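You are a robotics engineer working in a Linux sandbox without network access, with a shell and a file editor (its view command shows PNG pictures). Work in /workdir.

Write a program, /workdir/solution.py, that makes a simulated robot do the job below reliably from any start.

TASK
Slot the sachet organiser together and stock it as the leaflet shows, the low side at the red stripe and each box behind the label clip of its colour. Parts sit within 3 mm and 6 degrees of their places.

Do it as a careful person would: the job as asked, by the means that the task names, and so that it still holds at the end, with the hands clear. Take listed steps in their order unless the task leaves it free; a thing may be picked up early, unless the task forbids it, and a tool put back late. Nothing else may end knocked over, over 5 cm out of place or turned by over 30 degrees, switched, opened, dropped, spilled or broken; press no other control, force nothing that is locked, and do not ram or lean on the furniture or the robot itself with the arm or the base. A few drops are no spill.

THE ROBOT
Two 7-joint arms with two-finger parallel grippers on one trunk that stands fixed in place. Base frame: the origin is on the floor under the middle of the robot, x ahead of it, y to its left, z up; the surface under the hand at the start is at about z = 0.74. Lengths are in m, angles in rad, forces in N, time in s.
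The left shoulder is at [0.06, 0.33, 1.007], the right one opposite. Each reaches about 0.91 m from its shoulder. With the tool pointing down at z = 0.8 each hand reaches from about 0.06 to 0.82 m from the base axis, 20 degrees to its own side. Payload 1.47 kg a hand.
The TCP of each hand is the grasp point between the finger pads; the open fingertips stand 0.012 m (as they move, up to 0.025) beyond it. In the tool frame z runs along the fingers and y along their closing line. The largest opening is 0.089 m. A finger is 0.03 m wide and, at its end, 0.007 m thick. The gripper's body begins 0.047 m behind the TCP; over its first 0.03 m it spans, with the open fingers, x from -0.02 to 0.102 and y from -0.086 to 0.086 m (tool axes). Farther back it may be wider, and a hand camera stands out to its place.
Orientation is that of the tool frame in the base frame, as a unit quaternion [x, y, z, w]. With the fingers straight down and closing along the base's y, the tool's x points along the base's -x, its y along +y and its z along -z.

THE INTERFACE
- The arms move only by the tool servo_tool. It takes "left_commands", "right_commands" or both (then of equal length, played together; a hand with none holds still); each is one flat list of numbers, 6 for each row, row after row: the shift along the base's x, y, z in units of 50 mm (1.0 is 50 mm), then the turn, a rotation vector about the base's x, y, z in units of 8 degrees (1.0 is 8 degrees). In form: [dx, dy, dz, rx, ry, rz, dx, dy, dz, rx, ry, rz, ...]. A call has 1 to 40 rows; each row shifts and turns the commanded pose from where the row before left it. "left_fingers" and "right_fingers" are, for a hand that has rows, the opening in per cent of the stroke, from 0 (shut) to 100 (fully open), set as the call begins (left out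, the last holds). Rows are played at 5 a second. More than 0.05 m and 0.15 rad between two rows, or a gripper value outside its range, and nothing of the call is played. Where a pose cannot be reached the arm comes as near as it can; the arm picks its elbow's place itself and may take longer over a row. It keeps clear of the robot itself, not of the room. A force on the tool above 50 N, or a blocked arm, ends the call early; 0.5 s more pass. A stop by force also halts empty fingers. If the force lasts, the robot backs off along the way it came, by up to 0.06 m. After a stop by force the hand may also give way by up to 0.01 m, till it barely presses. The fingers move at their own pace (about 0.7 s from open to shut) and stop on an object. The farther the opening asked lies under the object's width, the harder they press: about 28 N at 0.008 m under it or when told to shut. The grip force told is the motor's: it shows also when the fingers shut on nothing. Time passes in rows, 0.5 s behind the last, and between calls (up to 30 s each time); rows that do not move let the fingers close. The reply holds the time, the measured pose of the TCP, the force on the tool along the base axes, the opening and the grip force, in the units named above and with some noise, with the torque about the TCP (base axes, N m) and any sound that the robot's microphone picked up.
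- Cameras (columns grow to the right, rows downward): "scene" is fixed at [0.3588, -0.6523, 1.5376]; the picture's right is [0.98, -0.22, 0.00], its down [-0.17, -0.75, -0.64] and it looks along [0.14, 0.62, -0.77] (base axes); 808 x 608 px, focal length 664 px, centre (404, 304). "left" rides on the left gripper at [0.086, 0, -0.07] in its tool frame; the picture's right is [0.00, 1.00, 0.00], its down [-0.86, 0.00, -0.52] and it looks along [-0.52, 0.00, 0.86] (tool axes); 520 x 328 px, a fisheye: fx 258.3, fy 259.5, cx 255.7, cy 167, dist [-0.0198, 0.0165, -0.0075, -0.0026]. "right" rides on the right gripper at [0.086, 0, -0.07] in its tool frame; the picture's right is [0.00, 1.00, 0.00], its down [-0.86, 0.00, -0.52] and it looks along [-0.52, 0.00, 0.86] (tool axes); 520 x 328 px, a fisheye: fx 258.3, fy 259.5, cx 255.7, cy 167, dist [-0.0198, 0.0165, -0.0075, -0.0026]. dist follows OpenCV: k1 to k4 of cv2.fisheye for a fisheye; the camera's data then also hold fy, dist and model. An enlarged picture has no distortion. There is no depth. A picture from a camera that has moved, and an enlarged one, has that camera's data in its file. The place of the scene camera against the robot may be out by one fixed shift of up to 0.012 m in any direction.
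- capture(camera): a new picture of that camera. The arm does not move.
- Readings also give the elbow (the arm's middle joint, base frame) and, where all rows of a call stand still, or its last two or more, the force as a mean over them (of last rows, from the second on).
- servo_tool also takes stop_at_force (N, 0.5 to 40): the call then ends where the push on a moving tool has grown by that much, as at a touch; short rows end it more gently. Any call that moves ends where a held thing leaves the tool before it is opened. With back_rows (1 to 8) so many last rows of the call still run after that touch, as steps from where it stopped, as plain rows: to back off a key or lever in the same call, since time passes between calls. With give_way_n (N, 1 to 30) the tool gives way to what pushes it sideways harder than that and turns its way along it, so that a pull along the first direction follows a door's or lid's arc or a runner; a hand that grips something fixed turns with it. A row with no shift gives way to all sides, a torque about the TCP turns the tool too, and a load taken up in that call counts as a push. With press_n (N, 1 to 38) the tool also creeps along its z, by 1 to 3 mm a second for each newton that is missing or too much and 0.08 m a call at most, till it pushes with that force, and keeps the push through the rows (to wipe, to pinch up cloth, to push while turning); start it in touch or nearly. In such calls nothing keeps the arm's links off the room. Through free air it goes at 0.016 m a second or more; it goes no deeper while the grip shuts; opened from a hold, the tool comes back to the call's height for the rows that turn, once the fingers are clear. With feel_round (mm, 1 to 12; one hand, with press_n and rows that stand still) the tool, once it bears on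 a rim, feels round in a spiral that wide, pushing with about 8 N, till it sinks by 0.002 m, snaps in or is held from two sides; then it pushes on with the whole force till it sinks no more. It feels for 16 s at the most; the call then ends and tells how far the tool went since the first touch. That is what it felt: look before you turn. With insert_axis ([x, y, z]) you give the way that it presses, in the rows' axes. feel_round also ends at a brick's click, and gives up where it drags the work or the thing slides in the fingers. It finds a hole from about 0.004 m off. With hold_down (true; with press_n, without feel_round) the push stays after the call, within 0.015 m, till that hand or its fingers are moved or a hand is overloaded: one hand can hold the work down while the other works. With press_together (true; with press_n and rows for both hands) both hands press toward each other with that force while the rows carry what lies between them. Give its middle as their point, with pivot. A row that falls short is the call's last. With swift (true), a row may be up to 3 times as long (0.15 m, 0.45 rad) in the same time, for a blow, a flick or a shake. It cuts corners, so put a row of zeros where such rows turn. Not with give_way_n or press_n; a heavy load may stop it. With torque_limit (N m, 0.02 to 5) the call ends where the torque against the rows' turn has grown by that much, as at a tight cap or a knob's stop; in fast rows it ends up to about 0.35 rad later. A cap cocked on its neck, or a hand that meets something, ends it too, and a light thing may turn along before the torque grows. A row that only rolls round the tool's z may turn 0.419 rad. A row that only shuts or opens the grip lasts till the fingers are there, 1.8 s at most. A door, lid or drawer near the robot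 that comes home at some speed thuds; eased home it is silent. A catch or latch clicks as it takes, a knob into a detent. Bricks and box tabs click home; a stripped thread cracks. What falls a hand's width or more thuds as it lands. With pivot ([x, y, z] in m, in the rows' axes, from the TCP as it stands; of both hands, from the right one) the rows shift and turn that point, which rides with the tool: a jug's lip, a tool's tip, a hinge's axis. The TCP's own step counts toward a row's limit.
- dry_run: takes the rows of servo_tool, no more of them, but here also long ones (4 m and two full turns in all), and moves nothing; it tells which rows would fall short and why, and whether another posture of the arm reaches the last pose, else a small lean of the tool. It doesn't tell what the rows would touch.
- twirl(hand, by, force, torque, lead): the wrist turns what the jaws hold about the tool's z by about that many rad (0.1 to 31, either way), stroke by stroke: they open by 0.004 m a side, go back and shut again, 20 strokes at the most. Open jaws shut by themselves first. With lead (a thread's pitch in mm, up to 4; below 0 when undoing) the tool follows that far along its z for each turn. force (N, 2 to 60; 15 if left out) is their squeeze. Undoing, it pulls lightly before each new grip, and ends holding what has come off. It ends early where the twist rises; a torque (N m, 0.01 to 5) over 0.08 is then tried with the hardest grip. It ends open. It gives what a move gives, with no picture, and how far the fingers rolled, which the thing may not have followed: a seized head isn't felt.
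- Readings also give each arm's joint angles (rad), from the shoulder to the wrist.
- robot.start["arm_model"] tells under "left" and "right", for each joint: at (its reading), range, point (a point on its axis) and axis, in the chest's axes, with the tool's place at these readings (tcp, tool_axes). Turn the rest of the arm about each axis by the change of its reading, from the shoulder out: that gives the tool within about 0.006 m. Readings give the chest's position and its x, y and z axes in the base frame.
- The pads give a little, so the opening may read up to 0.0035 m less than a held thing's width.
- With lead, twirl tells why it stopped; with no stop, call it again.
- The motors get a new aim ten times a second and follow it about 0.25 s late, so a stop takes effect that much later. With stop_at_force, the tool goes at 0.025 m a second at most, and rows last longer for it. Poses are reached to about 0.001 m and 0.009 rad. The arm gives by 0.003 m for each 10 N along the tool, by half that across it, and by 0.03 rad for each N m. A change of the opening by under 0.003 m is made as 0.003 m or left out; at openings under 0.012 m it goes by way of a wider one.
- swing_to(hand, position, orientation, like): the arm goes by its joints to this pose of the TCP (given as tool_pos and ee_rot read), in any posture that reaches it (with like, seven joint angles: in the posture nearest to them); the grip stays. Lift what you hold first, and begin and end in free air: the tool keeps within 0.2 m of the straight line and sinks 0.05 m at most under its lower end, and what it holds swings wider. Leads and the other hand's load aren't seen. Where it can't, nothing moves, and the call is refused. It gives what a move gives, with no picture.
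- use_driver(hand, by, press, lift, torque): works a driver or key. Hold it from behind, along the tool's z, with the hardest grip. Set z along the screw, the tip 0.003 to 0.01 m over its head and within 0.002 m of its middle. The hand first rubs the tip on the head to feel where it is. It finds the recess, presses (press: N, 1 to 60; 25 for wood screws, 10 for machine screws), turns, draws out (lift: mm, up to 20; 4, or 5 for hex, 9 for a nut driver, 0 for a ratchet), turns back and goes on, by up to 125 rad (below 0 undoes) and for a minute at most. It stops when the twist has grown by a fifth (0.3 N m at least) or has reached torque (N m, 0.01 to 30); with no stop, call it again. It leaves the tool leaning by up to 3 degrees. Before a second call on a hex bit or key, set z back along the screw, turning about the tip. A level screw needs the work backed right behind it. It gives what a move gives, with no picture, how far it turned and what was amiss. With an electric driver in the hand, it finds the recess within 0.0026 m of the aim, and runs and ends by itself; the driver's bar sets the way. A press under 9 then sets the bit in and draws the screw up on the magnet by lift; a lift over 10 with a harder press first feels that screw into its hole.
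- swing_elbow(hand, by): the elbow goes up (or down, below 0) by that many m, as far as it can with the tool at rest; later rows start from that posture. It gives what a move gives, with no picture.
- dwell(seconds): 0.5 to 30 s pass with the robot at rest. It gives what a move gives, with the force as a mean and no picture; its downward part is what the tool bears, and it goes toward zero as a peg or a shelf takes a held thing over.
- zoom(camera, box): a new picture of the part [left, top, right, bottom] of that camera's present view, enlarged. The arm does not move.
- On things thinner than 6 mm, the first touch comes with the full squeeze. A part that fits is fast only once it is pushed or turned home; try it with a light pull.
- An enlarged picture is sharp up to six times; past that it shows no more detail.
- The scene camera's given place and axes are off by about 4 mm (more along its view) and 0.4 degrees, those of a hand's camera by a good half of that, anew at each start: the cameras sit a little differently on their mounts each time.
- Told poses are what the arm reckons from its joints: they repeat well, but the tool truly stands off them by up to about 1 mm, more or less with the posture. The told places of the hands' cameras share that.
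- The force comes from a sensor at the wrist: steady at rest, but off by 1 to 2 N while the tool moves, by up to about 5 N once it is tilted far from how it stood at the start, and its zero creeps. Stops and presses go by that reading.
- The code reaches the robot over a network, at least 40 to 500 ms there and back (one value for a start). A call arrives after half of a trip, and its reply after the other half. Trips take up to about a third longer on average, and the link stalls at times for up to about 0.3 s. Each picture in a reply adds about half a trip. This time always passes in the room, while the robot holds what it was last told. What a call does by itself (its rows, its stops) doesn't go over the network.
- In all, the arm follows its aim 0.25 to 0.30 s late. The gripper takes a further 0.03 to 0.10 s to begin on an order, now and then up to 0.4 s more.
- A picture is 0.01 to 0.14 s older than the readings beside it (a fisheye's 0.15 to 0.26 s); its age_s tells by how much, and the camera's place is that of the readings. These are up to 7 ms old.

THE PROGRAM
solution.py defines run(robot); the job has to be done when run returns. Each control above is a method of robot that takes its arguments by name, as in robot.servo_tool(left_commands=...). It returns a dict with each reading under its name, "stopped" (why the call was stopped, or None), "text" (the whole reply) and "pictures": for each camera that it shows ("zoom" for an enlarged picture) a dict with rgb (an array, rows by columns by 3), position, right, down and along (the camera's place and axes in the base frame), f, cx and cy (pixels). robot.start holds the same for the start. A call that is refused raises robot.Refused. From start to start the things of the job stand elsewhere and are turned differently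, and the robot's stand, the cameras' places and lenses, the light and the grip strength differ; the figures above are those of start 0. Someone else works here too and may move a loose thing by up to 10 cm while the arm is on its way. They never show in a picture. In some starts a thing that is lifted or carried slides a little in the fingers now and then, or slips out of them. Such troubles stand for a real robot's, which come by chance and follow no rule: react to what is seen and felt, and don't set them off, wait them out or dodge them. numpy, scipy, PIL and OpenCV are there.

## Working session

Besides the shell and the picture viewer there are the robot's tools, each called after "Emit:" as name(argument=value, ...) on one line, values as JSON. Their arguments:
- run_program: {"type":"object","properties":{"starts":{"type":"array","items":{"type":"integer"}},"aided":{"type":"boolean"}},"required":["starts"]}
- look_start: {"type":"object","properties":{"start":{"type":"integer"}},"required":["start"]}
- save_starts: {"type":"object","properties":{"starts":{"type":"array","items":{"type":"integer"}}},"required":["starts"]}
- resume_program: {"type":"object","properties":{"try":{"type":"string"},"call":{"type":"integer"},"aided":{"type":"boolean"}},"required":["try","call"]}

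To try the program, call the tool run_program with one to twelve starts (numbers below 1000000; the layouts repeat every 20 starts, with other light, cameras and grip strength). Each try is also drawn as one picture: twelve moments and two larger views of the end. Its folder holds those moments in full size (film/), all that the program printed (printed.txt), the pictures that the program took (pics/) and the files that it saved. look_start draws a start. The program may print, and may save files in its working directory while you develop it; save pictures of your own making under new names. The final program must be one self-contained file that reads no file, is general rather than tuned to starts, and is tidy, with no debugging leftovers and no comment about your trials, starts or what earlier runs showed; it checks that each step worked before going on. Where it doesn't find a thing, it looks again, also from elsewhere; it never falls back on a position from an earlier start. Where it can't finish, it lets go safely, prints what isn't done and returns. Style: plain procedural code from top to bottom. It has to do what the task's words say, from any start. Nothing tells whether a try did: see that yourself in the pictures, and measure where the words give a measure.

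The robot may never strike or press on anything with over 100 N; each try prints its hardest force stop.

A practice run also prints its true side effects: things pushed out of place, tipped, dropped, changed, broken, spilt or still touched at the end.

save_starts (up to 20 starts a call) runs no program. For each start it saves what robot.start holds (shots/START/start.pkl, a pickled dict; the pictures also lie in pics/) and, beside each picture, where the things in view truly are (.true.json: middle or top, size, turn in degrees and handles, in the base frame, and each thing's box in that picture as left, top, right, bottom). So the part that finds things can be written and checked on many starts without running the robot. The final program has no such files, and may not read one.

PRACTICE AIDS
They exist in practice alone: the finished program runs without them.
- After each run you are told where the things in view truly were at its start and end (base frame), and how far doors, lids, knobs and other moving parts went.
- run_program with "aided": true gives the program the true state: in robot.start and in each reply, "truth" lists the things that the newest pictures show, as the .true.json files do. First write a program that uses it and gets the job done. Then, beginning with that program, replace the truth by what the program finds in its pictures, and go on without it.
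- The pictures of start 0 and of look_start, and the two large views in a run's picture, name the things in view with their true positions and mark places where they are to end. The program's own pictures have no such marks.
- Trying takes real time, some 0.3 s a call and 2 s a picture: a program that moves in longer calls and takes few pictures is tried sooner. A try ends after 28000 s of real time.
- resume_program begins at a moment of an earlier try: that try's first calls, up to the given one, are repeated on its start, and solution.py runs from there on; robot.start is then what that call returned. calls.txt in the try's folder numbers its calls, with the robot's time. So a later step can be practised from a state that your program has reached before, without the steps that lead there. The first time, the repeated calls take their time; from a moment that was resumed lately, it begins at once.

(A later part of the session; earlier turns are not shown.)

```bash
cd /workdir; cat dev/p4_*.py
```

```text
# ---------------------------------------------------------------- pictures

AHEAD = (106, 154, 406, 156)
WIDE = (96, 163, 416, 165)


def as_view(hand, picture, tool, opening):
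    told = np.eye(4)
    told[:3] = np.column_stack([picture[key] for key in ("right", "down", "along", "position")])
    smooth = cv2.GaussianBlur(picture["rgb"].astype(np.float32), (0, 0), 0.9)
    slopes = [cv2.Sobel(smooth, -1, dx, 1 - dx) / 8 for dx in (1, 0)]
    grain = np.median(np.linalg.norm(slopes[0], axis=2))
    faint = 3 * grain + 0.015 * cv2.blur(smooth.mean(2), (9, 9))
    steep = np.linalg.norm(slopes, axis=(0, 3)) > faint
    return SimpleNamespace(
        hand=hand, told=told, f=picture["f"], centre=np.array([picture["cx"], picture["cy"]]) - 0.5,
        smooth=smooth, slopes=slopes, faint=faint, striped=cv2.blur(np.float32(steep), (11, 11)) > 0.6, masks={},
        gripper=SimpleNamespace(pose=tool, model=gripper_model(round(opening / MM))), opening=opening)


def take_view(job, hand, box=AHEAD):
    picture = job.robot.zoom(camera=hand, box=list(box))["pictures"]["zoom"]
    return as_view(hand, picture, tool_pose(job, hand), opening_of(job, hand))


def camera_of(job, view):
    return view.told @ job.mounts[view.hand]


def project(job, view, points):
    local = apply(inverse(camera_of(job, view)), points)
    return view.centre + view.f * local[..., :2] / np.maximum(local[..., 2:], 5 * MM)


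def sample(image, pixels):
    return cv2.remap(image, pixels.astype(np.float32), None, cv2.INTER_LINEAR)


def in_sight(job, view, points, things):
    """Which points lie inside the picture with neither a thing nor the gripper before them."""
    eye, pixels = camera_of(job, view)[:3, 3], project(job, view, points)
    seen = np.all((pixels > 3) & (pixels < np.array(view.faint.shape[::-1]) - 4), 1)
    for thing in things:
        local, planes = inverse(thing.pose), thing.model.pieces
        start = apply(local, eye)
        outside = planes[..., :3] @ start + planes[..., 3] + (-MM if thing is view.gripper else 0.1 * MM)
        rate = np.tensordot(apply(local, points[seen]) - start, planes[..., :3], (1, 2)) + 1e-12
        enter = np.where(rate < 0, -outside / rate, -np.inf).max(2)
        leave = np.where(rate > 0, -outside / rate, np.inf).min(2)
        seen[seen] = ~np.any((enter > 0) & (enter < np.minimum(leave, 1)), 1)
    return seen


def silhouette(job, view, things, grow=0):
    mask = np.zeros(view.faint.shape, np.uint8)
    for thing in things:
        for corners in apply(thing.pose, thing.model.corners).reshape(-1, 8, 3):
            if apply(inverse(camera_of(job, view)), corners)[:, 2].min() > 5 * MM:
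                cv2.fillConvexPoly(mask, cv2.convexHull(project(job, view, corners).round().astype(np.int32)), 1)
    return cv2.dilate(mask, np.ones((2 * grow + 1,) * 2, np.uint8)) > 0


# ---------------------------------------------------------------- finding things by colour

# Ranges of hue (degrees), with the saturation that belongs to a patch and the one that makes it sure.
COLOURS = {"pink": (-50, 1, 0.1, 0.25), "red": (1, 24, 0.22, 0.42), "brown": (24, 57, 0.17, 0.22),
           "wood": (47, 68, 0.25, 0.3), "yellow": (64, 100, 0.35, 0.55), "green": (108, 160, 0.12, 0.32),
           "blue": (-145, -95, 0.12, 0.3)}
TABLE_TINT = np.array([0.05, 0.14])
CELL = 2.5 * MM
GRID = np.stack(np.meshgrid(np.arange(0.12, 1.0, CELL), np.arange(-0.85, 0.85, CELL)), -1)


def colour_ratios(view):
    return -np.diff(np.log(view.smooth + 4), axis=2)


def colour_cast(views):
    """The tint of a camera, judged from the table that fills most of these views."""
    return np.median([colour_ratios(view)[view.smooth[..., 0] > np.median(view.smooth[..., 0])][:10 ** 5]
                      for view in views], (0, 1)) - TABLE_TINT


def colour_mask(job, view, colour):
    a, b = np.moveaxis(colour_ratios(view) - job.casts[view.hand], 2, 0)
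    if colour == "grey":
        return (np.abs(a) < 0.12) & (b > -0.25) & (b < 0.04)
    low, high, pale, sure = COLOURS[colour]
    hue = np.arctan2(b, a) / DEG
    depth = np.hypot(a, b) * (hue > low) * (hue <= high) * (view.smooth.max(2) > 18)
    labels = cv2.connectedComponents(cv2.morphologyEx(np.uint8(depth > pale), cv2.MORPH_CLOSE, np.ones((5, 5))))[1]
    return np.isin(labels, labels[cv2.erode(np.uint8(depth > sure), np.ones((3, 3))) > 0])


def evidence(job, view, colour, known, sachets):
    """The pixels that show the colour, and all that could: not hidden, nor on the stripes of any sachets."""
    if colour not in view.masks:
        view.masks[colour] = colour_mask(job, view, colour)
    free = ~silhouette(job, view, [view.gripper, *known], 1)
    return np.dstack([free & view.masks[colour], free & (view.masks[colour] | ~(view.striped & sachets))])


def footprints(job, views, colour, heights, known, sachets=False):
    """For each cell of the table, how much of the colour the views show over it at each of the heights."""
    counts = np.zeros((len(heights), *GRID.shape))
    for view in views:
        layers = np.float32(evidence(job, view, colour, known, sachets))
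        for count, height in zip(counts, heights):
            count += sample(layers, project(job, view, np.insert(GRID, 2, TABLE + height, 2)))
    return (counts[..., 0] / np.maximum(counts[..., 1], 1)).astype(np.float32)


def best_places(maps, size, yaws):
    """The poses at which rectangles best cover the colour of their maps, given as (map, middle, sides)."""
    half = int(np.hypot(*size) / 2 / CELL) + 9
    cells = np.stack(np.meshgrid(*[np.arange(-half, half + 1) * CELL] * 2), -1)
    scores = np.zeros((len(yaws), *GRID.shape[:2]), np.float32)
    for cover, middle, sides in maps:
        solid = cv2.morphologyEx(cover, cv2.MORPH_CLOSE, np.ones((int(min(*sides, 0.04) / CELL) | 1,) * 2))
        for score, yaw in zip(scores, yaws):
            beyond = (np.abs(cells @ turn(z=yaw)[:2, :2] - middle) - np.array(sides) / 2).max(2)
            inner, ring = np.clip(0.5 - beyond / CELL, 0, 1), (beyond > CELL) & (beyond < 6 * CELL)
            score += cv2.filter2D(solid, -1, inner / inner.sum() - ring / ring.sum()) / len(maps)
    best, places = scores.max(0), []
    enough = max(0.6 * best.max(), 0.08)
    while len(places) < 3 and best.max() > enough:
        row, column = np.unravel_index(best.argmax(), best.shape)
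        places.append(shift(*GRID[row, column], TABLE) @ turn(z=yaws[scores[:, row, column].argmax()]))
        best[np.linalg.norm(GRID - GRID[row, column], axis=2) < max(size) / 2] = 0
    return places


# ---------------------------------------------------------------- fitting models to edges

def edge_profiles(job, view, members, others, reach):
    """For the members' visible edge points: the picture's edges along each normal, within the reach."""
    points = np.concatenate([apply(thing.pose, thing.model.points) for thing in members])
    directions = np.concatenate([thing.model.directions @ thing.pose[:3, :3].T for thing in members])
    seen = in_sight(job, view, points, members + others + [view.gripper] * (members[0].kind != "pads"))
    points, directions = points[seen], directions[seen]
    if len(points) < 4:
        return None
    pixels = project(job, view, points)
    rates = np.stack([project(job, view, points + 1e-4 * axis) - pixels for axis in np.eye(3)], 2) / 1e-4
    along = np.einsum("nij,nj->ni", rates, directions)
    tangents = unit(along)
    normals = tangents[:, ::-1] * (1, -1)
    pull = np.einsum("ni,nij->nj", normals, rates)
    scale = np.linalg.norm(pull, axis=1)
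    half = int(min(reach * scale.max(), 120)) + 3
    line = pixels[:, None] + normals[:, None] * np.arange(-half, half + 1)[:, None]
    slopes = np.mean([[sample(slope, line + side * tangents[:, None]) for slope in view.slopes]
                      for side in (-1.5, 0, 1.5)], 0)
    across, lengthwise = (np.linalg.norm(np.einsum("inmc,ni->nmc", slopes, way), axis=2)
                          for way in (normals, tangents))
    before, after = np.roll(across, 1, 1), np.roll(across, -1, 1)
    strength = np.maximum(across - lengthwise, 0) ** 2 * (across > before) * (across >= after)
    strength = strength / (strength + sample(view.faint, line) ** 2 + 1e-6)
    vertex = np.clip((after - before) / np.maximum(4 * across - 2 * before - 2 * after, 1e-6), -0.5, 0.5)
    return SimpleNamespace(view=view, points=points, pull=pull, scale=scale, strength=strength,
                           offsets=np.arange(-half, half + 1) + vertex, weight=np.linalg.norm(along, axis=1) / scale)


def motion(profile, frame):
    """How many pixels each edge point moves along its normal for a nudge in the given frame."""
    lever = np.cross(profile.points - frame[:3, 3], profile.pull)
    return np.hstack([profile.pull @ frame[:3, :3], lever @ frame[:3, :3]])


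def best_nudge(profiles, frame, spread, radius):
    """Tries all nudges within the spread, a millimetre or so apart, for the one that lies on most edges."""
    steps = np.repeat([1.2 * MM, min(1.2 * MM / radius, 4 * DEG)], 3)
    trials = np.array(list(product(*[np.arange(-n, n + 1) for n in (spread / steps).astype(int)]))) * steps
    scores = -0.01 * (np.sum((trials / (spread + 1e-9)) ** 2, 1))
    total = sum(profile.weight.sum() for profile in profiles)
    stride = int(total / 500) + 1
    for profile in profiles:
        width = 2 * int(0.6 * MM * np.median(profile.scale) + 0.5) + 1
        near = cv2.blur(cv2.dilate(profile.strength, np.ones((1, width))), (3, 1))
        near[:, [0, -1]] = 0
        for row, rate, weight in zip(near[::stride], motion(profile, frame)[::stride], profile.weight[::stride]):
            scores += row.take((trials @ rate + len(row) / 2).astype(int), mode="clip") * weight * stride / total
    return trials[scores.argmax()]


def matches(profile, expected, tolerance):
    """The offset of the best edge near the expected one for each point, and a weight for it."""
    pixels = np.maximum(tolerance * profile.scale, 1.0)[:, None]
    merit = profile.strength * np.exp(-0.5 * ((profile.offsets - expected[:, None]) / pixels) ** 2)
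    best = np.arange(len(merit)), merit.argmax(1)
    return profile.offsets[best], merit[best] * profile.weight


def settle(profiles, rates, prior, expected=None):
    """Least squares on the nearest edges: the nudge, and the share of edges that bear out its worst shift."""
    expected = expected or [np.zeros(len(rate)) for rate in rates]
    scaled = np.vstack(rates) * prior
    for tolerance in np.array([1, 1, 0.7, 0.7, 0.5, 0.5, 0.4, 0.4]) * MM:
        offsets, weights = np.hstack([matches(*pair, tolerance) for pair in zip(profiles, expected)])
        step = prior * np.linalg.solve((scaled.T * weights) @ scaled + 4 * np.eye(len(prior)),
                                       scaled.T @ (weights * offsets))
        expected = [rate @ step for rate in rates]
    telling = scaled[:, :3][:, prior[:3] >= prior[:3].max()] ** 2
    whole = np.hstack([profile.weight for profile in profiles])
    return step, np.min((weights @ telling) / (whole @ telling + 1e-9))


def fit(job, views, members, others, spread, frame=None):
    """The move within the spread that lays the members on the views' edges, and how well they lie there."""
    frame = members[0].pose if frame is None else frame
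    radius = max(np.linalg.norm(apply(inverse(frame) @ m.pose, m.model.corners), axis=1).max() for m in members)
    change, support = np.eye(4), 0.0
    for reach in (np.linalg.norm(spread[:3]) + radius * spread[3:].max(), 3 * MM, 2 * MM):
        moved = [placed(member, change @ member.pose) for member in members]
        profiles = [p for p in (edge_profiles(job, view, moved, others, reach) for view in views) if p]
        if not profiles:
            return change, 0.0
        here = change @ frame
        if reach > 3 * MM:
            step = best_nudge(profiles, here, spread, radius)
        else:
            step, support = settle(profiles, [motion(profile, here) for profile in profiles], spread)
        change = here @ nudge(step) @ inverse(frame)
    return change, support


def level(distance, degrees):
    """The spread of a thing that can only slide and turn on its support."""
    return np.array([distance * MM, distance * MM, 0, 0, 0, degrees * DEG])


def fit_seams(job, views, box, others):
    """How well white seams stand out in the views when a standing box is slid onto them, and its pose there."""
    height, rows = BOXES[box.kind][1:]
    seams = np.array(list(product(np.linspace(-25, 25, 26), np.linspace(-16.5, 16.5, rows), [height]))) * MM
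    steps = np.array(list(product(range(-10, 11), range(-10, 11), [0], [0], [0], range(-4, 5)))) * level(0.6, 2)
    poses, contrasts = box.pose @ nudges(steps), []
    for view in views:
        seen = seams[in_sight(job, view, apply(box.pose, seams), [view.gripper, *others])]
        if len(seen):
            points = [np.insert(seen + (0, y * MM / (rows - 1), 0), 3, 1, 1) for y in (0, -16.5, 16.5)]
            on, *off = (sample(view.smooth.min(2), project(job, view, row @ poses[:, :3].swapaxes(1, 2)))
                        for row in points)
            contrasts.append(np.tanh(2 * (on - np.mean(off, 0)) / (on + 10)))
    scores = np.hstack([np.zeros((len(poses), 1)), *contrasts]).mean(1)
    return max(scores.max(), 0) ** 2, poses[scores.argmax()]


def calibrate(job, hand, views, base):
    """Finds how a hand's camera really sits from its views of the base and of its own finger pads."""
    prior = np.array([8 * MM, 8 * MM, 0, 0, 0, 3 * DEG] + [3 * MM] * 3 + [0.05 * DEG] * 3)
    sights = []
    for view in views:
        pads = SimpleNamespace(kind="pads", pose=view.gripper.pose, model=pads_model(view.opening))
        for thing, spread in ((base, [10, 10, 4, 0, 0, 3 * DEG / MM]), (pads, [5, 5, 5, 0, 0, 0])):
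            change = fit(job, [view], [thing], [], np.array(spread) * MM)[0]
            sights.append((view, thing, difference(thing.pose, change @ thing.pose)))
    for reach in (14 * MM, 2 * MM):
        profiles, rates, expected = [], [], []
        for view, thing, offset in sights:
            profile = edge_profiles(job, view, [thing], [], reach)
            if profile:
                own = motion(profile, thing.pose)
                profiles.append(profile)
                rates.append(np.hstack([own * (thing is base), -motion(profile, camera_of(job, view))]))
                expected.append(own @ offset * (reach > 2 * MM))
        step, support = settle(profiles, rates, prior, expected)
        base.pose, job.mounts[hand] = base.pose @ nudge(step[:6]), job.mounts[hand] @ nudge(step[6:])
    return support


# ---------------------------------------------------------------- knowing where things are

NOWHERE = shift(9, 0, TABLE)
SURE = 0.3
BOARDS = ("base", "rail rack", "wall rack")

# In shade pink can pass for red, and red or yellow for brown, but not the other way round.
PLAINEST_FIRST = ("blue", "green", "yellow", "pink", "red", "brown")


def all_things():
    things = [new_thing(name, name, NOWHERE) for name in BOARDS]
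    things += [new_thing(name, kind, NOWHERE @ place, rack) for rack in RACKS for name, kind, place in RACKS[rack]]
    for colour in PLAINEST_FIRST:
        things.append(new_thing(f"{colour} box", "tall box" if colour in BACK_ROW else "short box", NOWHERE))
    things += [new_thing(f"{colour} clip", "clip", NOWHERE) for colour in PLAINEST_FIRST]
    return {thing.name: thing for thing in things}


def colour_of(thing):
    return "grey" if thing.kind == "base" else "wood" if thing.kind in RACKS else thing.name.split()[0]


def colour_share(job, views, thing, others):
    """How much of the thing's outline in the views is filled with its colour; plates have none to go by."""
    if thing.kind in PLATES:
        return 1.0
    hits, pixels = sum(evidence(job, view, colour_of(thing), others, thing.kind in BOXES)
                       [silhouette(job, view, [thing])].sum(0) for view in views)
    return hits / (pixels + 20)


def guesses(job, views, thing, others):
    """The poses on the table at which the views show something of the thing's colour and size."""
    *size, height = np.ptp(thing.model.corners, axis=0)
    if thing.kind == "base":
        grey, red = (footprints(job, views, colour, [height], others)[0] for colour in ("grey", "red"))
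        return best_places([(grey, (0, 0), size), (red, (0, -0.075), (0.2, 0.006))], size, np.arange(0, 360, 4) * DEG)
    if thing.kind in RACKS:
        cover = footprints(job, views, "wood", [height], others)[0]
        return [place @ turn(z=yaw) @ shift(y=y * MM) for yaw in np.arange(4) * np.pi / 2 for y in (0, -30, 30)
                for place in best_places([(cover, (0, 0), size)], size, np.arange(0, 180, 6) * DEG)]
    low, high = footprints(job, views, colour_of(thing), [2 * MM, 0.8 * height], others, thing.kind in BOXES)
    maps = [(low, (0, 0), size), (np.minimum(low, high), (0, 0), size)]
    return [place @ turn(z=yaw * DEG) for yaw in ((0,) if thing.kind == "clip" else (0, 45, 90, 135))
            for place in best_places(maps, size, np.arange(0, 180, 10) * DEG)]


def try_pose(job, views, members, others, pose):
    """Fits a thing with its load from the given pose on: how sure the result is, and its pose."""
    start = pose @ inverse(members[0].pose)
    moved = [placed(member, start @ member.pose) for member in members]
    spread = level(18, 9) if members[0].kind in BOARDS else level(14, 23)
    change, support = fit(job, views, moved, others, spread, shift(*pose[:3, 3]) @ turn(z=heading(pose)))
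    for member in moved:
        member.pose = change @ member.pose
    return support * min(colour_share(job, views, moved[0], others + moved[1:]) / 0.7, 1), moved[0].pose


def stands(thing):
    return thing.kind not in PLATES and thing.pose[2, 2] > 0.99 and thing.pose[2, 3] < TABLE + 3 * MM


def standing_pose(job, views, thing):
    """The pose that fits the views best if the thing has at most been pushed about, and how sure it is."""
    members = [thing, *load_of(job, thing.name)]
    others = all_but(job, members)
    tries = [try_pose(job, views, members, others, thing.pose)]
    if tries[0][0] < SURE + 0.2 and stands(thing):
        tries += [try_pose(job, views, members, others, pose) for pose in guesses(job, views, thing, others)]
    return surest(tries)


def surest(finds):
    return max(finds, key=lambda find: find[0])


def relocate(job, thing, pose):
    for part in load_of(job, thing.name):
        part.pose = pose @ inverse(thing.pose) @ part.pose
    thing.pose = pose


def locate(job, views, thing):
    """Looks for a thing where it was, and else anywhere in the views; tells whether it was found."""
    merit, pose = standing_pose(job, views, thing)
    found = merit > (SURE - 0.1 if near(thing.pose, pose, 5 * MM, 5) else SURE)
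    if found:
        relocate(job, thing, pose)
    return found
```

```bash
cd /workdir; cat dev/p4b*.py dev/p5*.py
```

```text
# ---------------------------------------------------------------- finding a part that may lie any way up

WAYS = 8
FLIPS = nudges(np.pi * np.eye(6)[3:])

# The rounds of the search: the blur in pixels, and how many poses take part.
SCHEDULE = ((10, 3000), (7, 1500), (5, 700), (3, 300), (2, 150), (1.2, 80))

# Shapes with the edges that tell which way up a part lies.
OUTLINES = {"clip": slotted_clip_model(), **{kind: box_model(*sizes[:2], 2) for kind, sizes in BOXES.items()}}


def free(kind, distance):
    """The spread of a part that may shift and turn any way, so that its ends move by about that many mm."""
    x, y, z = np.ptp(MODELS[kind].corners, axis=0) / 2
    return distance * MM / np.r_[1, 1, 1, np.hypot([y, x, x], [z, z, y])]


def strange_edges(job, view, known):
    """For each direction, how far each pixel is from such an edge that no known thing accounts for."""
    dx, dy = (slope / view.faint[..., None] for slope in view.slopes)
    edges = cv2.Canny(np.int16(100 * dx), np.int16(100 * dy), 70, 140, L2gradient=True) > 0
    doubled = np.arctan2(-2 * dot(dx, dy), dot(dy, dy) - dot(dx, dx))
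    points = np.concatenate([apply(thing.pose, thing.model.points) for thing in known])
    columns, rows = project(job, view, points[in_sight(job, view, points, known)]).round().astype(int).T
    explained = np.zeros(edges.shape, np.uint8)
    explained[rows, columns] = 1
    edges &= (cv2.dilate(explained, np.ones((5, 5))) == 0) & ~silhouette(job, view, [view.gripper], 2)
    return np.array([cv2.distanceTransform(np.uint8(~edges | (np.abs(wrap(doubled - way)) > 35 * DEG)), cv2.DIST_L2, 3)
                     for way in np.arange(WAYS) * 2 * np.pi / WAYS])


def score_maps(edges, colour, blur):
    """How much each pixel speaks for an edge of each direction, beyond what is usual round it."""
    maps = np.exp(-0.5 * (edges / blur) ** 2)
    maps = np.array([layer - cv2.blur(layer, (int(8 * blur) + 15,) * 2) for layer in maps])
    maps += 0.3 * np.exp(-0.5 * (np.clip(colour - 3, 0, 99) / (blur + 3)) ** 2)
    maps[:, [0, -1]] = maps[:, :, [0, -1]] = 0
    return maps


def scores_of(job, views, maps, points, directions, poses):
    """How well edge points lie on the views' maps in each of many poses."""
    scores = np.zeros(len(poses))
    for view, layers in zip(views, maps):
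        local = np.float32(inverse(camera_of(job, view)) @ poses)[:, :3].transpose(1, 0, 2)
        x, y, z = local[..., :3] @ np.float32(points.T) + local[..., 3:]
        dx, dy, dz = local[..., :3] @ np.float32(directions.T)
        way = np.rint(np.arctan2(dy * z - y * dz, dx * z - x * dz) * np.float32(WAYS / np.pi)).astype(np.int32) % WAYS
        row, column = (np.clip(view.f * offset / z + np.float32(centre + 0.5), 0, size - 1).astype(np.int32)
                       for offset, centre, size in zip((y, x), view.centre[::-1], layers.shape[1:]))
        scores += layers[way, row, column].mean(1)
    return scores / len(views)


def lowest(poses, corners):
    return (poses[:, 2, :3] @ corners.T).min(1) + poses[:, 2, 3]


def random_poses(rng, part, spread, count):
    """Poses of a part's middle round its last place: at rest or tilted, on the table, on a board or higher up."""
    tilts = rng.normal(size=(count, 6)) * rng.choice([0, 0.2, 0.6], (count, 1)) * (0, 0, 0, 1, 1, 0)
    spins = rng.normal(size=(count, 6)) * (0, 0, 0, 0, 0, 9)
    poses = nudges(spins) @ nudges(tilts) @ rng.choice(rests(part.kind), count)
    poses[:, :2, 3] = middle_pose(part)[:2, 3] + rng.normal(size=(count, 2)) * spread
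    floors = np.choose(rng.integers(3, size=count), [0, BASE_TOP * MM, rng.uniform(0, 0.1, count)])
    poses[:, 2, 3] += TABLE + floors - lowest(poses, part.model.corners - middle_of(part.kind))
    return poses


def namesakes(job, part):
    return [thing for thing in all_but(job, [part]) if colour_of(thing) == colour_of(part)]


def colour_gaps(job, view, part):
    """How far each pixel is from the part's colour."""
    if part.kind in PLATES:
        return np.full(view.faint.shape, 99)
    own = evidence(job, view, colour_of(part), namesakes(job, part), False)[..., 0]
    return cv2.distanceTransform(np.uint8(~own), cv2.DIST_L2, 3)


def likely_poses(job, views, part, spread):
    """Lets the best of many random poses climb to the views' edges, from coarse to fine; gives scores and poses."""
    rng, place, middle = np.random.default_rng(len(views)), middle_pose(part), middle_of(part.kind)
    clues = [(strange_edges(job, view, all_but(job, [part])), colour_gaps(job, view, part)) for view in views]
    boards = [job.things[name].model.hulls[0] @ inverse(job.things[name].pose) for name in BOARDS]
    shape = OUTLINES.get(part.kind, part.model)
    some = np.linspace(0, len(shape.points) - 1, 100).astype(int)
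    points, directions = shape.points[some] - middle, shape.directions[some]

    def rate(poses):
        sunk = np.maximum(TABLE - MM - lowest(poses, shape.corners - middle), 0)
        sunk += np.maximum(shape.corners[:, 1].max() - 2 * MM - gaps(poses[:, :3, 3], boards), 0) * 3
        far = np.maximum(np.linalg.norm(poses[:, :2, 3] - place[:2, 3], axis=1) - 2.5 * spread, 0)
        return scores_of(job, views, maps, points, directions, poses) - 10 * sunk - 3 * far

    poses = np.array([place, *random_poses(rng, part, spread, 60000)])
    for blur, count in SCHEDULE:
        maps = [score_maps(*pair, blur) for pair in clues]
        poses = np.concatenate([poses, *[poses[:count // 6] @ flip for flip in FLIPS]])
        scores = np.concatenate([rate(batch) for batch in np.array_split(poses, len(poses) // 3000 + 1)])
        best = np.argsort(-scores)[:count]
        poses, scores = poses[best], scores[best]
        for _ in range(20 + 6000 // count):
            steps = rng.normal(size=(count, 6)) * rng.choice([0.2, 0.6], (count, 1)) * free(part.kind, blur)
            trials = poses @ nudges(steps)
            rated = rate(trials)
            poses[rated > scores], scores = trials[rated > scores], np.maximum(rated, scores)
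        poses, scores = poses[np.argsort(-scores)], np.sort(scores)[::-1]
    return [(scores[i], poses[i]) for i in range(count) if not any(near(poses[i], a, 4 * MM, 10) for a in poses[:i])]


def fallen_pose(job, views, part, spread):
    """The pose round the part's last place that fits the views best, and how sure it is."""
    known, finds = all_but(job, [part]), []
    for name in open_seats(job, STEPS[-2] | STEPS[-1]) if part.kind in BOXES else ():
        merit, pose = fit_seams(job, views, placed(part, goals_for(job, name)[0]), known)
        finds.append((2 * merit * (merit > SURE), pose))
    for score, pose in likely_poses(job, views, part, spread)[:8]:
        trial = placed(part, pose @ shift(*-middle_of(part.kind)))
        trial.model = OUTLINES["clip"] if part.kind == "clip" else part.model
        change, support = fit(job, views, [trial], known, free(part.kind, 2.4), pose)
        trial.pose = change @ trial.pose
        seen = np.mean([in_sight(job, view, apply(trial.pose, trial.model.points), [trial, *known]) for view in views])
        merit = score + (support - SURE) * seen + 0.15 * (part.kind in PLATES)
        finds.append((merit * min(colour_share(job, views, trial, namesakes(job, part)) / 0.2, 1), trial.pose))
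    return surest(finds)


# ---------------------------------------------------------------- looking

# How surely a search has to find a thing to end at once, and to be believed at all.
PLAIN, FAINT = 0.43, 0.25


def require(condition, trouble):
    if not condition:
        raise RuntimeError(trouble)


def survey(job, x=0.44):
    """Views of the whole table from high up."""
    views = []
    for hand in HANDS:
        for y, lean in ((0.44, 42), (0.44, 24), (0.13, 24), (0.13, 42)):
            go_to(job, hand, shift(x, SIDES[hand] * y, 1.12) @ pointing_down(0, lean * DEG))
            views.append(take_view(job, hand, WIDE))
    return views


def nearer_hand(pose):
    return "left" if pose[1, 3] > 0 else "right"


def circle(job, hand, place, away, slant=0):
    """Views of a place from three sides, with the tool that far away and slanting by some degrees."""
    way, views = place[:3, 3] - SHOULDERS[hand], []
    for yaw in np.arctan2(way[1], way[0]) + np.array([-110, 0, 110]) * DEG:
        tool = shift(*place[:3, 3]) @ pointing_down(yaw, -slant * DEG) @ shift(0.35 * away - 0.055, 0, -away)
        go_to(job, hand, eased(hand, tool, place))
        if opening_of(job, hand) < 0.9 * STROKE:
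            set_fingers(job, hand, STROKE)
        views.append(take_view(job, hand))
    return views


def look_closely(job, thing, fallen, slant):
    """Looks round a thing's place, where it may stand or else have fallen; tells how surely it was found."""
    hand = nearer_hand(thing.pose)
    views = circle(job, hand, thing.pose, 0.28, slant)
    if not fallen and locate(job, views, thing):
        return 1
    if thing.kind in BOARDS:
        return 0
    for name in BOARDS:
        if distance(job.things[name].pose, thing.pose) < 0.22:
            locate(job, views, job.things[name])
    merit, thing.pose = fallen_pose(job, views, thing, 0.06)
    if merit > FAINT - 0.05:
        views += circle(job, hand, middle_pose(thing), 0.18, -10 if over_base(job, thing) else 25)
        merit, thing.pose = fallen_pose(job, views, thing, 0.02)
    return merit


def search(job, thing, fallen=False):
    """Looks closely round a thing's last place, and then at whatever resembles it from three rows of viewpoints."""
    thing.carrier, last, finds = None, thing.pose, [(0, thing.pose)]
    for row, slant in ((None, 10), (None, -12), (0.44, 10), (0.52, 10), (0.36, 0)):
        relocate(job, thing, last)
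        if row:
            views = survey(job, row)
            anyhow = thing.kind in PLATES or (fallen and row != 0.52)
            merit, pose = fallen_pose(job, views, thing, 0.15) if anyhow else standing_pose(job, views, thing)
            relocate(job, thing, pose)
        if thing.pose[0, 3] < 1:
            finds.append((look_closely(job, thing, fallen, slant), thing.pose))
            if finds[-1][0] > PLAIN:
                break
    merit, pose = surest(finds)
    require(merit > FAINT, f"the {thing.name} isn't to be found")
    relocate(job, thing, pose)
    if thing.kind not in BOARDS:
        take_stock(job, thing)


def take_stock(job, part):
    """Counts a part as seated if it is near enough to a seat of its own; the limit widens a little with each try.

    Nothing centres a box in its cell, so it has to be nearer still as long as it is easy to put right.
    """
    part.carrier, limit = None, (2.5 + part.tries / 2) * MM
    if part.kind in BOXES and part.tries < 2 and costs_at(job, part, part.pose).min() < 12:
        limit = 2.3 * MM
    for name in open_seats(job, STEPS[0] if part.kind == "wall" else [part.name]):
        part.pose = next((goal for goal in goals_for(job, name) if near(part.pose, goal, limit, 5)), part.pose)
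    if over_base(job, part):
        part.carrier = "base"


def get_bearings(job):
    """Finds the base, learns from it how the cameras sit, and then finds all the other things."""
    base, views = job.things["base"], survey(job)
    for hand in HANDS:
        job.casts[hand] = colour_cast([view for view in views if view.hand == hand])
    if not locate(job, views, base):
        search(job, base)
    for hand in HANDS[::-1]:
        for _ in range(3):
            close = circle(job, hand, base.pose, 0.185)
            locate(job, close[1:2], base)
            if calibrate(job, hand, close, base) > SURE:
                break
            job.mounts[hand] = np.eye(4)
            search(job, base)
    loose = [thing for thing in all_but(job, [base]) if not thing.carrier]
    for thing in [thing for thing in loose if not locate(job, views, thing)]:
        search(job, thing)


# ---------------------------------------------------------------- picking and putting

MOST_SLIDE = 15 * MM


def support_of(job, thing):
    return job.things.get(thing.carrier, thing)


def holds(job, plan):
    return plan.grip.width * 0.7 < opening_of(job, plan.hand) < plan.grip.width * 1.1 + 1.5 * MM


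def held_pose(job, plan):
    return tool_pose(job, plan.hand) @ inverse(plan.grip.pose)


def close_on(job, plan, path, opening):
    """Goes along the path with open fingers and shuts them; tells whether they hold the part."""
    if follow(job, plan.hand, path, force=5):
        set_fingers(job, plan.hand, 0)
        if holds(job, plan):
            plan.part.carrier = job.hand = plan.hand
            return True
        set_fingers(job, plan.hand, opening)
    return False


def pick(job, plan):
    """Takes a last look at the part and grips it; tells whether the hand now holds it."""
    part, hand, grip, expected = plan.part, plan.hand, plan.grip, plan.part.pose
    go_to(job, hand, expected @ grip.pose @ shift(z=-0.09))
    if not locate(job, [take_view(job, hand)], support_of(job, part)):
        search(job, support_of(job, part))
        if not near(expected, part.pose, 3 * MM, 5):
            return False
        go_to(job, hand, part.pose @ grip.pose @ shift(z=-0.09))
    if not near(expected, part.pose, 8 * MM, 12):
        return False
    tool, solids = part.pose @ grip.pose, obstacles(job, part, part.pose)
    opening = max(np.linspace(grip.opening, grip.width + 2 * LEAST_PLAY, 5),
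                  key=lambda opening: min(room_for(tool, opening, solids), (opening - grip.width) / 4, 2 * MM))
    ready = tool @ shift(z=-0.05)
    move(job, hand, eased(hand, at_height(ready, job.aims[hand][2, 3])), opening)
    if close_on(job, plan, [ready, tool], opening):
        return True
    part.misses.append(tool)
    move(job, hand, ready)
    search(job, part, fallen=True)
    return False


def hand_over(job, plan):
    """Holds the part out for the other hand; tells whether that has taken it."""
    part, giver, taker, grip = plan.part, plan.hand, plan.then.hand, plan.then.grip
    carry(job, giver, part, plan.grip.pose, plan.goal @ plan.grip.pose)
    if not (holds(job, plan) and move(job, giver, plan.goal @ plan.grip.pose)):
        return False
    part.pose, ready = plan.goal, plan.goal @ grip.pose @ shift(z=-0.08)
    swing(job, taker, eased(taker, shift(0, 0.15 * SIDES[taker], 0.04) @ ready))
    follow(job, taker, [shift(z=0.04) @ ready, ready], grip.opening)
    fingers = SimpleNamespace(pose=job.aims[giver], model=gripper_model(round(opening_of(job, giver) / MM)))
    spread = np.array([8 * MM, 4 * MM, 10 * MM, DEG, 3 * DEG, DEG])
    change, support = fit(job, [take_view(job, taker)], [part], [fingers], spread)
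    tool = (change if support > SURE else shift()) @ plan.goal @ grip.pose
    taken = holds(job, plan) and close_on(job, plan.then, [tool @ shift(z=-0.05), tool], grip.opening)
    if taken:
        set_fingers(job, giver, plan.grip.opening)
    leaver = giver if taken else taker
    back = job.aims[leaver] @ shift(z=-0.08)
    follow(job, leaver, [back, eased(leaver, shift(0, 0.15 * SIDES[leaver], 0.04) @ back)])
    park(job, leaver)
    return taken


def sight(job, plan, board):
    plan.part.pose = held_pose(job, plan)
    return locate(job, [take_view(job, plan.hand)], board)


def line_up(job, plan, board, seat):
    """Carries the held part to just over a seat, as seen from high up and then from close by."""
    part, hand, grip = plan.part, plan.hand, plan.grip.pose
    for _ in range(4):
        expected = board.pose
        carry(job, hand, part, grip, expected @ seat @ grip)
        if not holds(job, plan):
            return False
        if not sight(job, plan, board):
            move(job, hand, eased(hand, shift(z=0.15) @ job.aims[hand]))
            sight(job, plan, board)
        elif near(expected, board.pose, 10 * MM, 5):
            hover = eased(hand, shift(z=ENTRY[part.kind] + 0.02) @ board.pose @ seat @ grip)
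            above = eased(hand, at_height(hover, job.aims[hand][2, 3]))
            if follow(job, hand, [above, hover], force=8) and sight(job, plan, board):
                return holds(job, plan)
    return False


def height_over(job, plan, goal):
    return held_pose(job, plan)[2, 3] - goal[2, 3]


def lower(job, plan, goal, entry):
    """Lowers the held part from the height of entry on until it bears on something."""
    hand, tool = plan.hand, goal @ plan.grip.pose
    path = [eased(hand, shift(z=entry + 0.015) @ tool), shift(z=entry + 5 * MM) @ tool, shift(z=2 * MM) @ tool]
    follow(job, hand, path, force=7)
    if holds(job, plan):
        press(job, hand, height_over(job, plan, goal), press_n=6)


def insert(job, plan, goal):
    """Lowers the held part into its seat, feeling round if it stops too high; tells whether it is in.

    A part that has slid down in the fingers stops high too, but is then held from two sides.
    """
    kind = plan.part.kind
    shallow, slide = ENTRY[kind] < 0.02, MOST_SLIDE / (2 if kind == "clip" else 1)
    lower(job, plan, goal, ENTRY[kind])
    if height_over(job, plan, goal) < (2.5 * MM if shallow else slide):
        return True
    if kind in BOXES or not holds(job, plan):
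        return False
    press(job, plan.hand, press_n=8, feel_round=5)
    held_in = "two sides" in str(job.reply["stopped"])
    press(job, plan.hand, height_over(job, plan, goal), press_n=6)
    return height_over(job, plan, goal) < (2.5 * MM if shallow and not held_in else slide)


def let_go(job, plan, carrier, pose):
    set_fingers(job, plan.hand, max(opening_of(job, plan.hand) + 5 * MM, 16 * MM))
    plan.part.carrier, plan.part.pose, plan.part.checked = carrier, pose, False
    rise(job, plan.hand)


def put(job, plan, board, seat):
    """Sets the held part into a seat on a board; tells whether it went in."""
    for attempt in range(2):
        there = not attempt and near(held_pose(job, plan), board.pose @ seat, 8 * MM, 10)
        if (there or line_up(job, plan, board, seat)) and insert(job, plan, board.pose @ seat) and holds(job, plan):
            let_go(job, plan, board.name, board.pose @ seat)
            return True
        if not holds(job, plan):
            return False
    plan.part.misses.append(board.pose @ seat @ plan.grip.pose)
    return False


def set_down(job, plan, pose):
    """Stands the held part on the table, unless something is in the way."""
    carry(job, plan.hand, plan.part, plan.grip.pose, pose @ plan.grip.pose)
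    if holds(job, plan):
        move(job, plan.hand, shift(z=0.03) @ pose @ plan.grip.pose, force=7)
        lower(job, plan, pose, 0)
    if holds(job, plan) and height_over(job, plan, pose) < MOST_SLIDE:
        let_go(job, plan, None, pose)
        plan.part.tries = 0


def recover(job, plan):
    """Deals with a part that didn't get where the plan was to leave it: sets it down, or finds where it fell."""
    part = plan.part
    if holds(job, plan):
        poses = [place @ rest for place in free_places(job, part) for rest in rests(part.kind)
                 if rest[2, 2] > held_pose(job, plan)[2, 2] - 0.7]
        set_down(job, plan, min(poses, key=lambda pose: table_costs(job, part, pose)[plan.choice] - 9 * pose[2, 2]))
    if part.carrier:
        part.pose = held_pose(job, plan)
        part.carrier, part.pose = None, shift(*middle_pose(part)[:2, 3], TABLE)
        set_fingers(job, plan.hand, min(plan.grip.opening + 0.01, STROKE))
        for other in load_of(job, "base"):
            other.checked &= other.kind not in ("clip", "header") or distance(other.pose, part.pose) > 0.2
        search(job, part, fallen=True)
    else:
        search(job, job.things["base"])


def carry_out(job, plan):
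    """Tries to follow a plan, and ends with empty hands."""
    plan.part.tries += 1
    board = None if plan.way == "by table" else plan.board
    seat = board and inverse(board.pose) @ (plan.then if plan.way == "by hand" else plan).goal
    if not pick(job, plan):
        return
    try:
        if plan.way == "by hand" and hand_over(job, plan):
            plan = plan.then
        if plan.way == "by table":
            set_down(job, plan, plan.goal)
        elif plan.way == "directly":
            put(job, plan, board, seat)
    finally:
        if plan.part.carrier in HANDS:
            recover(job, plan)


# ---------------------------------------------------------------- the job

MOST_MOVES = 70


def measure(job, views, part):
    """Whether the views show a part about where it was put, and its pose there."""
    if part.kind in BOXES:
        support, pose = fit_seams(job, views, part, all_but(job, [part]))
        return support > SURE, pose
    change, support = fit(job, views, [part], all_but(job, [part]), level(6, 6) + (0, 0, 10 * MM, 0, 0, 0))
    return support > SURE + (0.2 if part.kind == "clip" else 0.1), change @ part.pose


def inspect(job):
    """Checks from three sides that the newly seated parts sit right; any that doesn't counts as loose again."""
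    base = job.things["base"]
    views = circle(job, nearer_hand(base.pose), base.pose @ shift(z=0.07), 0.2)
    if not locate(job, views, base):
        search(job, base)
    for part in load_of(job, "base"):
        if not part.checked:
            shown, pose = measure(job, views, part)
            if shown:
                part.pose = pose
                take_stock(job, part)
            else:
                search(job, part, fallen=True)
            part.checked = True


def assemble(job):
    """Works on the first step of the leaflet that isn't complete, and inspects it once it is."""
    for _ in range(MOST_MOVES):
        step = next((step for step in STEPS if open_seats(job, step)), None)
        if step is None:
            return
        plan = next((plan for plan in next_plans(job, step) if plan.cost < np.inf), None)
        require(plan, "no hand can bring the next part to its place")
        carry_out(job, plan)
        if not open_seats(job, step):
            inspect(job)
    require(not open_seats(job, SEATS), "too many moves have failed")


def run(robot):
    job = SimpleNamespace(robot=robot, reply=robot.start, things=all_things(), hand="left",
                          aims={}, casts={}, mounts={hand: np.eye(4) for hand in HANDS})
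    job.aims = {hand: tool_pose(job, hand) for hand in HANDS}
    try:
        get_bearings(job)
        assemble(job)
        print("The organiser is slotted together and stocked.")
    except (RuntimeError, robot.Refused) as trouble:
        print(f"Stopped, because {trouble}. Not done:", ", ".join(open_seats(job, SEATS)))
    for hand in HANDS:
        park(job, hand)
```

```bash
cd /workdir; cat dev/truth.py dev/dbg.py dev/cfg.py dev/x6.py dev/sum2.py
```

```text
TRUE_NAMES = {'green tea box':'green box','spiced tea box':'red box','sweetener box':'pink box','sugar box':'brown box','organiser base':'base'}
def things_from_truth(truth):
    T={}; walls=[]
    for t in truth:
        n=TRUE_NAMES.get(t['name'],t['name'].replace(' label','')); yaw=t['yaw']*DEG; c=t['centre']
        kind='wall' if 'wall' in n else 'clip' if 'clip' in n else ('tall box' if t['size'][2]>0.1 else 'short box') if 'box' in n else n
        if kind=='wall': yaw+=np.pi/2; n='wall %d'%(len(walls)+1); walls.append(n)
        T[n]=SimpleNamespace(name=n,kind=kind,pose=shift(c[0],c[1],t['foot_top_z'][0])@turn(z=yaw),tilt=t['tilt'],size=t['size'])
    return T
def add_racks(T):
    w=[T['wall %d'%i].pose for i in (1,2,3,4)]
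    p=w[0].copy(); p[:3,3]=np.mean([x[:3,3] for x in w],0); p[2,3]=0.74
    T['wall rack']=SimpleNamespace(name='wall rack',kind='wall rack',pose=p)
    r=T['medium rail'].pose@shift(0,0.02,-0.004)
    T['rail rack']=SimpleNamespace(name='rail rack',kind='rail rack',pose=r)
    T['header']=SimpleNamespace(name='header',kind='header',pose=r@shift(0,0.06,0.016))


import pickle, time, os, functools
LOG=open('log.txt','w') if 'runs' in os.getcwd() else None
DBG=SimpleNamespace(job=None,n=0,truth=None,depth=0,tag='')
def P(*a): print('%4.0f'%DBG.job.reply['time'] if DBG.job else '',' '*DBG.depth+' '.join(str(x) for x in a),file=LOG,flush=True)
def TR():
    return things_from_truth(DBG.truth) if DBG.truth else {}
def fmt(d): return '(%.1f %.1f %.1f|%.1f)'%(*(d[:3]/MM),d[5]/DEG)
def err(t,pose=None):
    T=TR(); pose=t.pose if pose is None else pose
    if not T: return ''
    if t.kind=='wall': c=min((x for x in T.values() if x.kind=='wall'),key=lambda x:distance(x.pose,pose))
    elif t.kind=='wall rack': return err(new_thing('wall','wall',pose@RACKS['wall rack'][0][2]))
    elif t.kind=='rail rack': return err(new_thing('low rail','low rail',pose@RACKS['rail rack'][0][2]))
    elif t.name in T: c=T[t.name]
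    else: return ''
    d=difference(pose,c.pose); d[5]=wrap(heading(c.pose)-heading(pose))
    if t.kind not in ('wall','base'): d[5]=wrap(2*d[5])/2
    return fmt(d)+(' tilt %s'%c.tilt if c.tilt else '')
class Spy:
    def __init__(s,r): s.r=r; s.start=r.start; s.Refused=r.Refused; DBG.truth=r.start.get('truth'); s.calls=0
    def __getattr__(s,k):
        f=getattr(s.r,k)
        def g(**kw):
            before=TR(); s.calls+=1
            if DBG.job and DBG.job.reply['time']>globals().get('LIMIT',1450) and not DBG.tag: DBG.tag='late'; raise RuntimeError('time')
            try: r=f(**kw)
            except s.Refused as e: P('REFUSED',k,str(e)[:150]); raise
            DBG.truth=r.get('truth')
            st=r.get('stopped')
            if st and 'feel_round' not in kw and 'press_n' not in kw: h=DBG.job.hand; P('STOP call',s.calls,k,'force' if 'as much as was asked' in st else st[:140],(np.array(r[h+'_tool_pos'])*1000).round(),np.round(r[h+'_ft_force']))
            if 'sound' in r.get('text','') : P('SOUND',[l for l in r['text'].split('\n') if 'sound' in l][:1])
            if 'feel_round' in kw: P('FEEL',[l for l in r['text'].split('\n') if 'first touch' in l])
            held=[t for t in DBG.job.things.values() if t.carrier in HANDS] if DBG.job else []
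            for n,t in TR().items():
                if n in before and not any(h.kind==t.kind for h in held) and (distance(t.pose,before[n].pose)>0.004 or abs(t.tilt-before[n].tilt)>4):
                    P('MOVED call',s.calls,k,n,(before[n].pose[:3,3]*1000).round(),'->',(t.pose[:3,3]*1000).round(),'dyaw %.0f'%(wrap(heading(t.pose)-heading(before[n].pose))/DEG),'tilt',t.tilt,'hand',np.round(DBG.job.aims[DBG.job.hand][:3,3]*1000))
            return r
        return g
def state(job): return dict(things={n:(t.kind,t.pose.copy(),t.carrier) for n,t in job.things.items()},mounts=dict(job.mounts),casts=dict(job.casts),filled={n:seated(job,n).name for n in SEATS if seated(job,n)},hand=job.hand)
_as_view=as_view
def as_view(hand,picture,tool,opening):
    DBG.n+=1; os.makedirs('v',exist_ok=True)
    pickle.dump(dict(picture,hand=hand,tool=tool,opening=opening,truth=DBG.truth,tag=DBG.tag,state=state(DBG.job),call=DBG.job.robot.calls),open('v/%03d.pkl'%DBG.n,'wb'))
    v=_as_view(hand,picture,tool,opening); v.n=DBG.n; return v
def spy(name,before=None,after=None):
    f=globals()[name]
    def g(*a,**k):
        if a and hasattr(a[0],'things'): DBG.job=a[0]
        if before: P(name,before(*a,**k)); DBG.depth+=1
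        try: r=f(*a,**k)
        finally: DBG.depth-=bool(before)
        if after:
            m=after(r,*a,**k)
            if m is not None: P(name,'=',m)
        return r
    globals()[name]=g
MERITS=[]
def inhand(job,plan): return err(plan.part,held_pose(job,plan))+' w %.1f'%(opening_of(job,plan.hand)/MM)
def _m(): r=' '.join('%.2f'%m for m in MERITS[:1])+('/'+' '.join('%.2f'%m for m in sorted(MERITS[1:])[::-1][:2]) if MERITS[1:] else ''); MERITS.clear(); return r
def gd(g): return '%s lean %.0f'%((g.pose[:3,3]/MM).round(),np.arctan2(g.pose[2,0],-g.pose[2,2])/DEG if abs(g.pose[2,1])<0.5 else 999)
spy('try_pose',after=lambda r,*a:MERITS.append(r[0]))
spy('locate',after=lambda r,job,views,t,*a:'%s v%d %s %s err %s'%(t.name,views[-1].n,bool(r),_m(),err(t)))
spy('calibrate',after=lambda r,job,h,*a:'%s %.2f %s %s'%(h,r,(difference(np.eye(4),job.mounts[h])/([MM]*3+[DEG]*3)).round(2),err(job.things['base'])))
spy('get_bearings',before=lambda job:'')
spy('search',before=lambda job,t,*a,**k:'%s call %d'%(t.name,job.robot.calls),after=lambda r,job,t,*a,**k:'%s on %s %s'%(t.name,t.carrier,mid_err(t,t.pose)))
spy('pick',before=lambda job,p:'%s %s cost %.1f grip %s call %d %s'%(p.part.name,p.hand,p.cost,gd(p.grip),job.robot.calls,p.way+(' to '+p.board.name if p.way!='by table' and p.board.name!='base' else '')),after=lambda r,job,p:'%s %s'%(r,inhand(job,p)))
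spy('put',before=lambda job,p,*a:'',after=lambda r,job,p,*a:'%s %s'%(r,err(p.part)))
spy('set_down',before=lambda job,p,pose:str(pose[:3,3].round(3)),after=lambda r,job,p,*a:'%s %s'%(p.part.carrier,err(p.part)))
spy('hand_over',before=lambda job,p:'at %s yaw %.0f to %s call %d'%(p.goal[:3,3].round(3),heading(p.goal)/DEG,gd(p.then.grip),job.robot.calls),after=lambda r,job,p:'%s %s'%(r,inhand(job,p.then if r else p)))
spy('sight',after=lambda r,job,p,*a:'hand '+inhand(job,p))
spy('insert',after=lambda r,job,p,goal:'%s h %.1f %s track %s'%(r,height_over(job,p,goal)/MM,err(p.part,goal),(difference(goal,held_pose(job,p))/([MM]*3+[DEG]*3)).round(1)))
spy('lower',after=lambda r,job,p,goal,e:'h %.1f'%(height_over(job,p,goal)/MM))
spy('recover',before=lambda job,p:'%s %s'%(p.part.name,inhand(job,p)))
spy('inspect',before=lambda job:'')
def seat_err(job,t):
    T=TR()
    return err(t,T['base'].pose@inverse(job.things['base'].pose)@t.pose) if T else ''
spy('measure',after=lambda r,job,views,t:'%s v%d %s %.2f %s true %s'%(t.name,views[-1].n,r[0],LAST[1],fmt(difference(t.pose,r[1])),seat_err(job,t)))
def final(job):
    T=TR()
    if not T: return
    B=T['base'].pose; out=[]
    for n,seat in SEATS.items():
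        e=err(new_thing(n,'wall' if 'slot' in n else job.things[n].kind,B@seat))
        if e: out.append(n+e)
    P('FINAL',' '.join(out))
_run=run
def run(robot):
    t0=time.time()
    try: _run(Spy(robot))
    finally: final(DBG.job); P('real %.0f s, calls %d, views %d'%(time.time()-t0,DBG.job.robot.calls,DBG.n))
def mid_err(t,pose):
    c=[x for x in (DBG.truth or []) if TRUE_NAMES.get(x['name'],x['name'].replace(' label',''))==t.name or (t.kind=='wall' and 'wall' in x['name'])]
    m=apply(pose,middle_of(t.kind)); s='mid %s tilt %.0f'%((m*1000).round(),np.arccos(np.clip(pose[2,2],-1,1))/DEG)
    if c: x=min(c,key=lambda x:np.linalg.norm(x['centre']-m)); s+=' TRUE d %s tilt %s'%(((x['centre']-m)*1000).round(),x['tilt'])
    return s
_ft=fit; LAST=[0,0]
def fit(*a,**k): r=_ft(*a,**k); LAST[1]=r[1]; return r
_fs=fit_seams
def fit_seams(*a): r=_fs(*a); LAST[1]=r[0]; return r
spy('fallen_pose',after=lambda r,job,views,t,*a:'%s v%d-%d %.2f %s'%(t.name,views[0].n,views[-1].n,r[0],mid_err(t,r[1])))
_carry_out=carry_out
def carry_out(job,plan):
    _carry_out(job,plan); os.makedirs('s',exist_ok=True); pickle.dump(state(job),open('s/%03d.pkl'%job.robot.calls,'wb'))
if globals().get('RESUME') or os.path.exists('/workdir/dev/resume.txt'):
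    def get_bearings(job):
        DBG.job=job; st=pickle.load(open('/workdir/runs/'+open('/workdir/dev/resume.txt').read().strip(),'rb'))
        job.mounts,job.casts,job.hand=st['mounts'],st['casts'],st['hand']
        job.things={k:new_thing(k,kind,pose,c) for k,(kind,pose,c) in st['things'].items()}
        for t in job.things.values(): t.checked=True
NDROP=(0,0,3,1,3); STOPAT=99

# deliberate drops for practice
SEED=int(os.getcwd().split('start')[-1]) if 'runs' in os.getcwd() else 0
RNG=np.random.default_rng(SEED)
DROPS=set(RNG.choice(4,NDROP[0],replace=False))|set(4+RNG.choice(3,NDROP[1],replace=False))|set(7+RNG.choice(6,NDROP[2],replace=False))|({13} if NDROP[3] else set())|set(14+RNG.choice(6,NDROP[4],replace=False))
_carry=carry; _follow=follow
def carry(job,hand,part,grip,goal):
    k=20-len(open_seats(job,SEATS))
    if k not in DROPS: return _carry(job,hand,part,grip,goal)
    DROPS.discard(k)
    global follow
    def cut(job,hand,path,*a):
        global follow
        follow=_follow
        t=RNG.uniform(0,1); i=int(round(1+t*(len(path)-2))); P('DROP',part.name,'at',i,'of',len(path))
        _follow(job,hand,path[:i]+[shift(z=0.01)@path[i]@turn(*RNG.normal(size=3)*[.15,.08,.05])])
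        _follow(job,hand,[job.aims[hand]@nudge(RNG.normal(size=6)*[.003,.003,0,.03,.03,.03])],0.089)
        job.reply=job.robot.dwell(seconds=1)
        return False
    follow=cut
    return _carry(job,hand,part,grip,goal)
_inspect=inspect
def inspect(job):
    _inspect(job)
    if 20-len(open_seats(job,SEATS))>=STOPAT: raise RuntimeError('enough')
import sys,re
# prints only what is unusual in a run
for d in sys.argv[1:]:
    print('==',d); show=False; last=''; low=[]
    for l in open(d+'/log.txt'):
        t,l=l[:4].strip(),l[5:].strip(); s=re.sub(r' +',' ',l.replace('. ',' ').replace('.]',']')).replace('[ ','[').replace('servo_tool ','').replace(' directly','').replace('fallen_pose =','fp')
        if l.startswith('pick ') and '=' not in l and not show: last=t+' '+s
        m=re.match(r'insert = (\w+) h (\S+)',l)
        if l.startswith(('DROP','search','recover','GIVEUP','pick = F','insert = F')) or l.startswith('STOP') and 'force' not in l or l.startswith('measure') and 'False' in l:
            if not show and last: print(last); last=''
            show=True
        if show and not l.startswith(('lower','sight','put','recover','inspect','FEEL','FINAL','locate = base','locate = rail','locate = wall r')) and not (l.startswith('search') and '=' not in l) and not (l.startswith('measure') and 'True' in l) or l.startswith(('MOVED','real','REFUSED')) or ' False' in l and show: print('  ',t,s[:140])
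        if l.startswith('put = True') or l.startswith('pick') and last=='' and 0: show=False
        if l.startswith('FINAL'):
            E=[(max(abs(float(x)) for x in m[1:4]),abs(float(m[4])),m[0].strip()) for m in re.findall(r'([a-z]+ \w+)\((\S+) (\S+) (\S+)\|(\S+?)\)',l)]
            print('   FINAL worst',[(e[2],e[0]) for e in sorted(E)[::-1][:3]],max(e[1] for e in E))
    print('  ',open(d+'/printed.txt').read().strip()[-300:])
```

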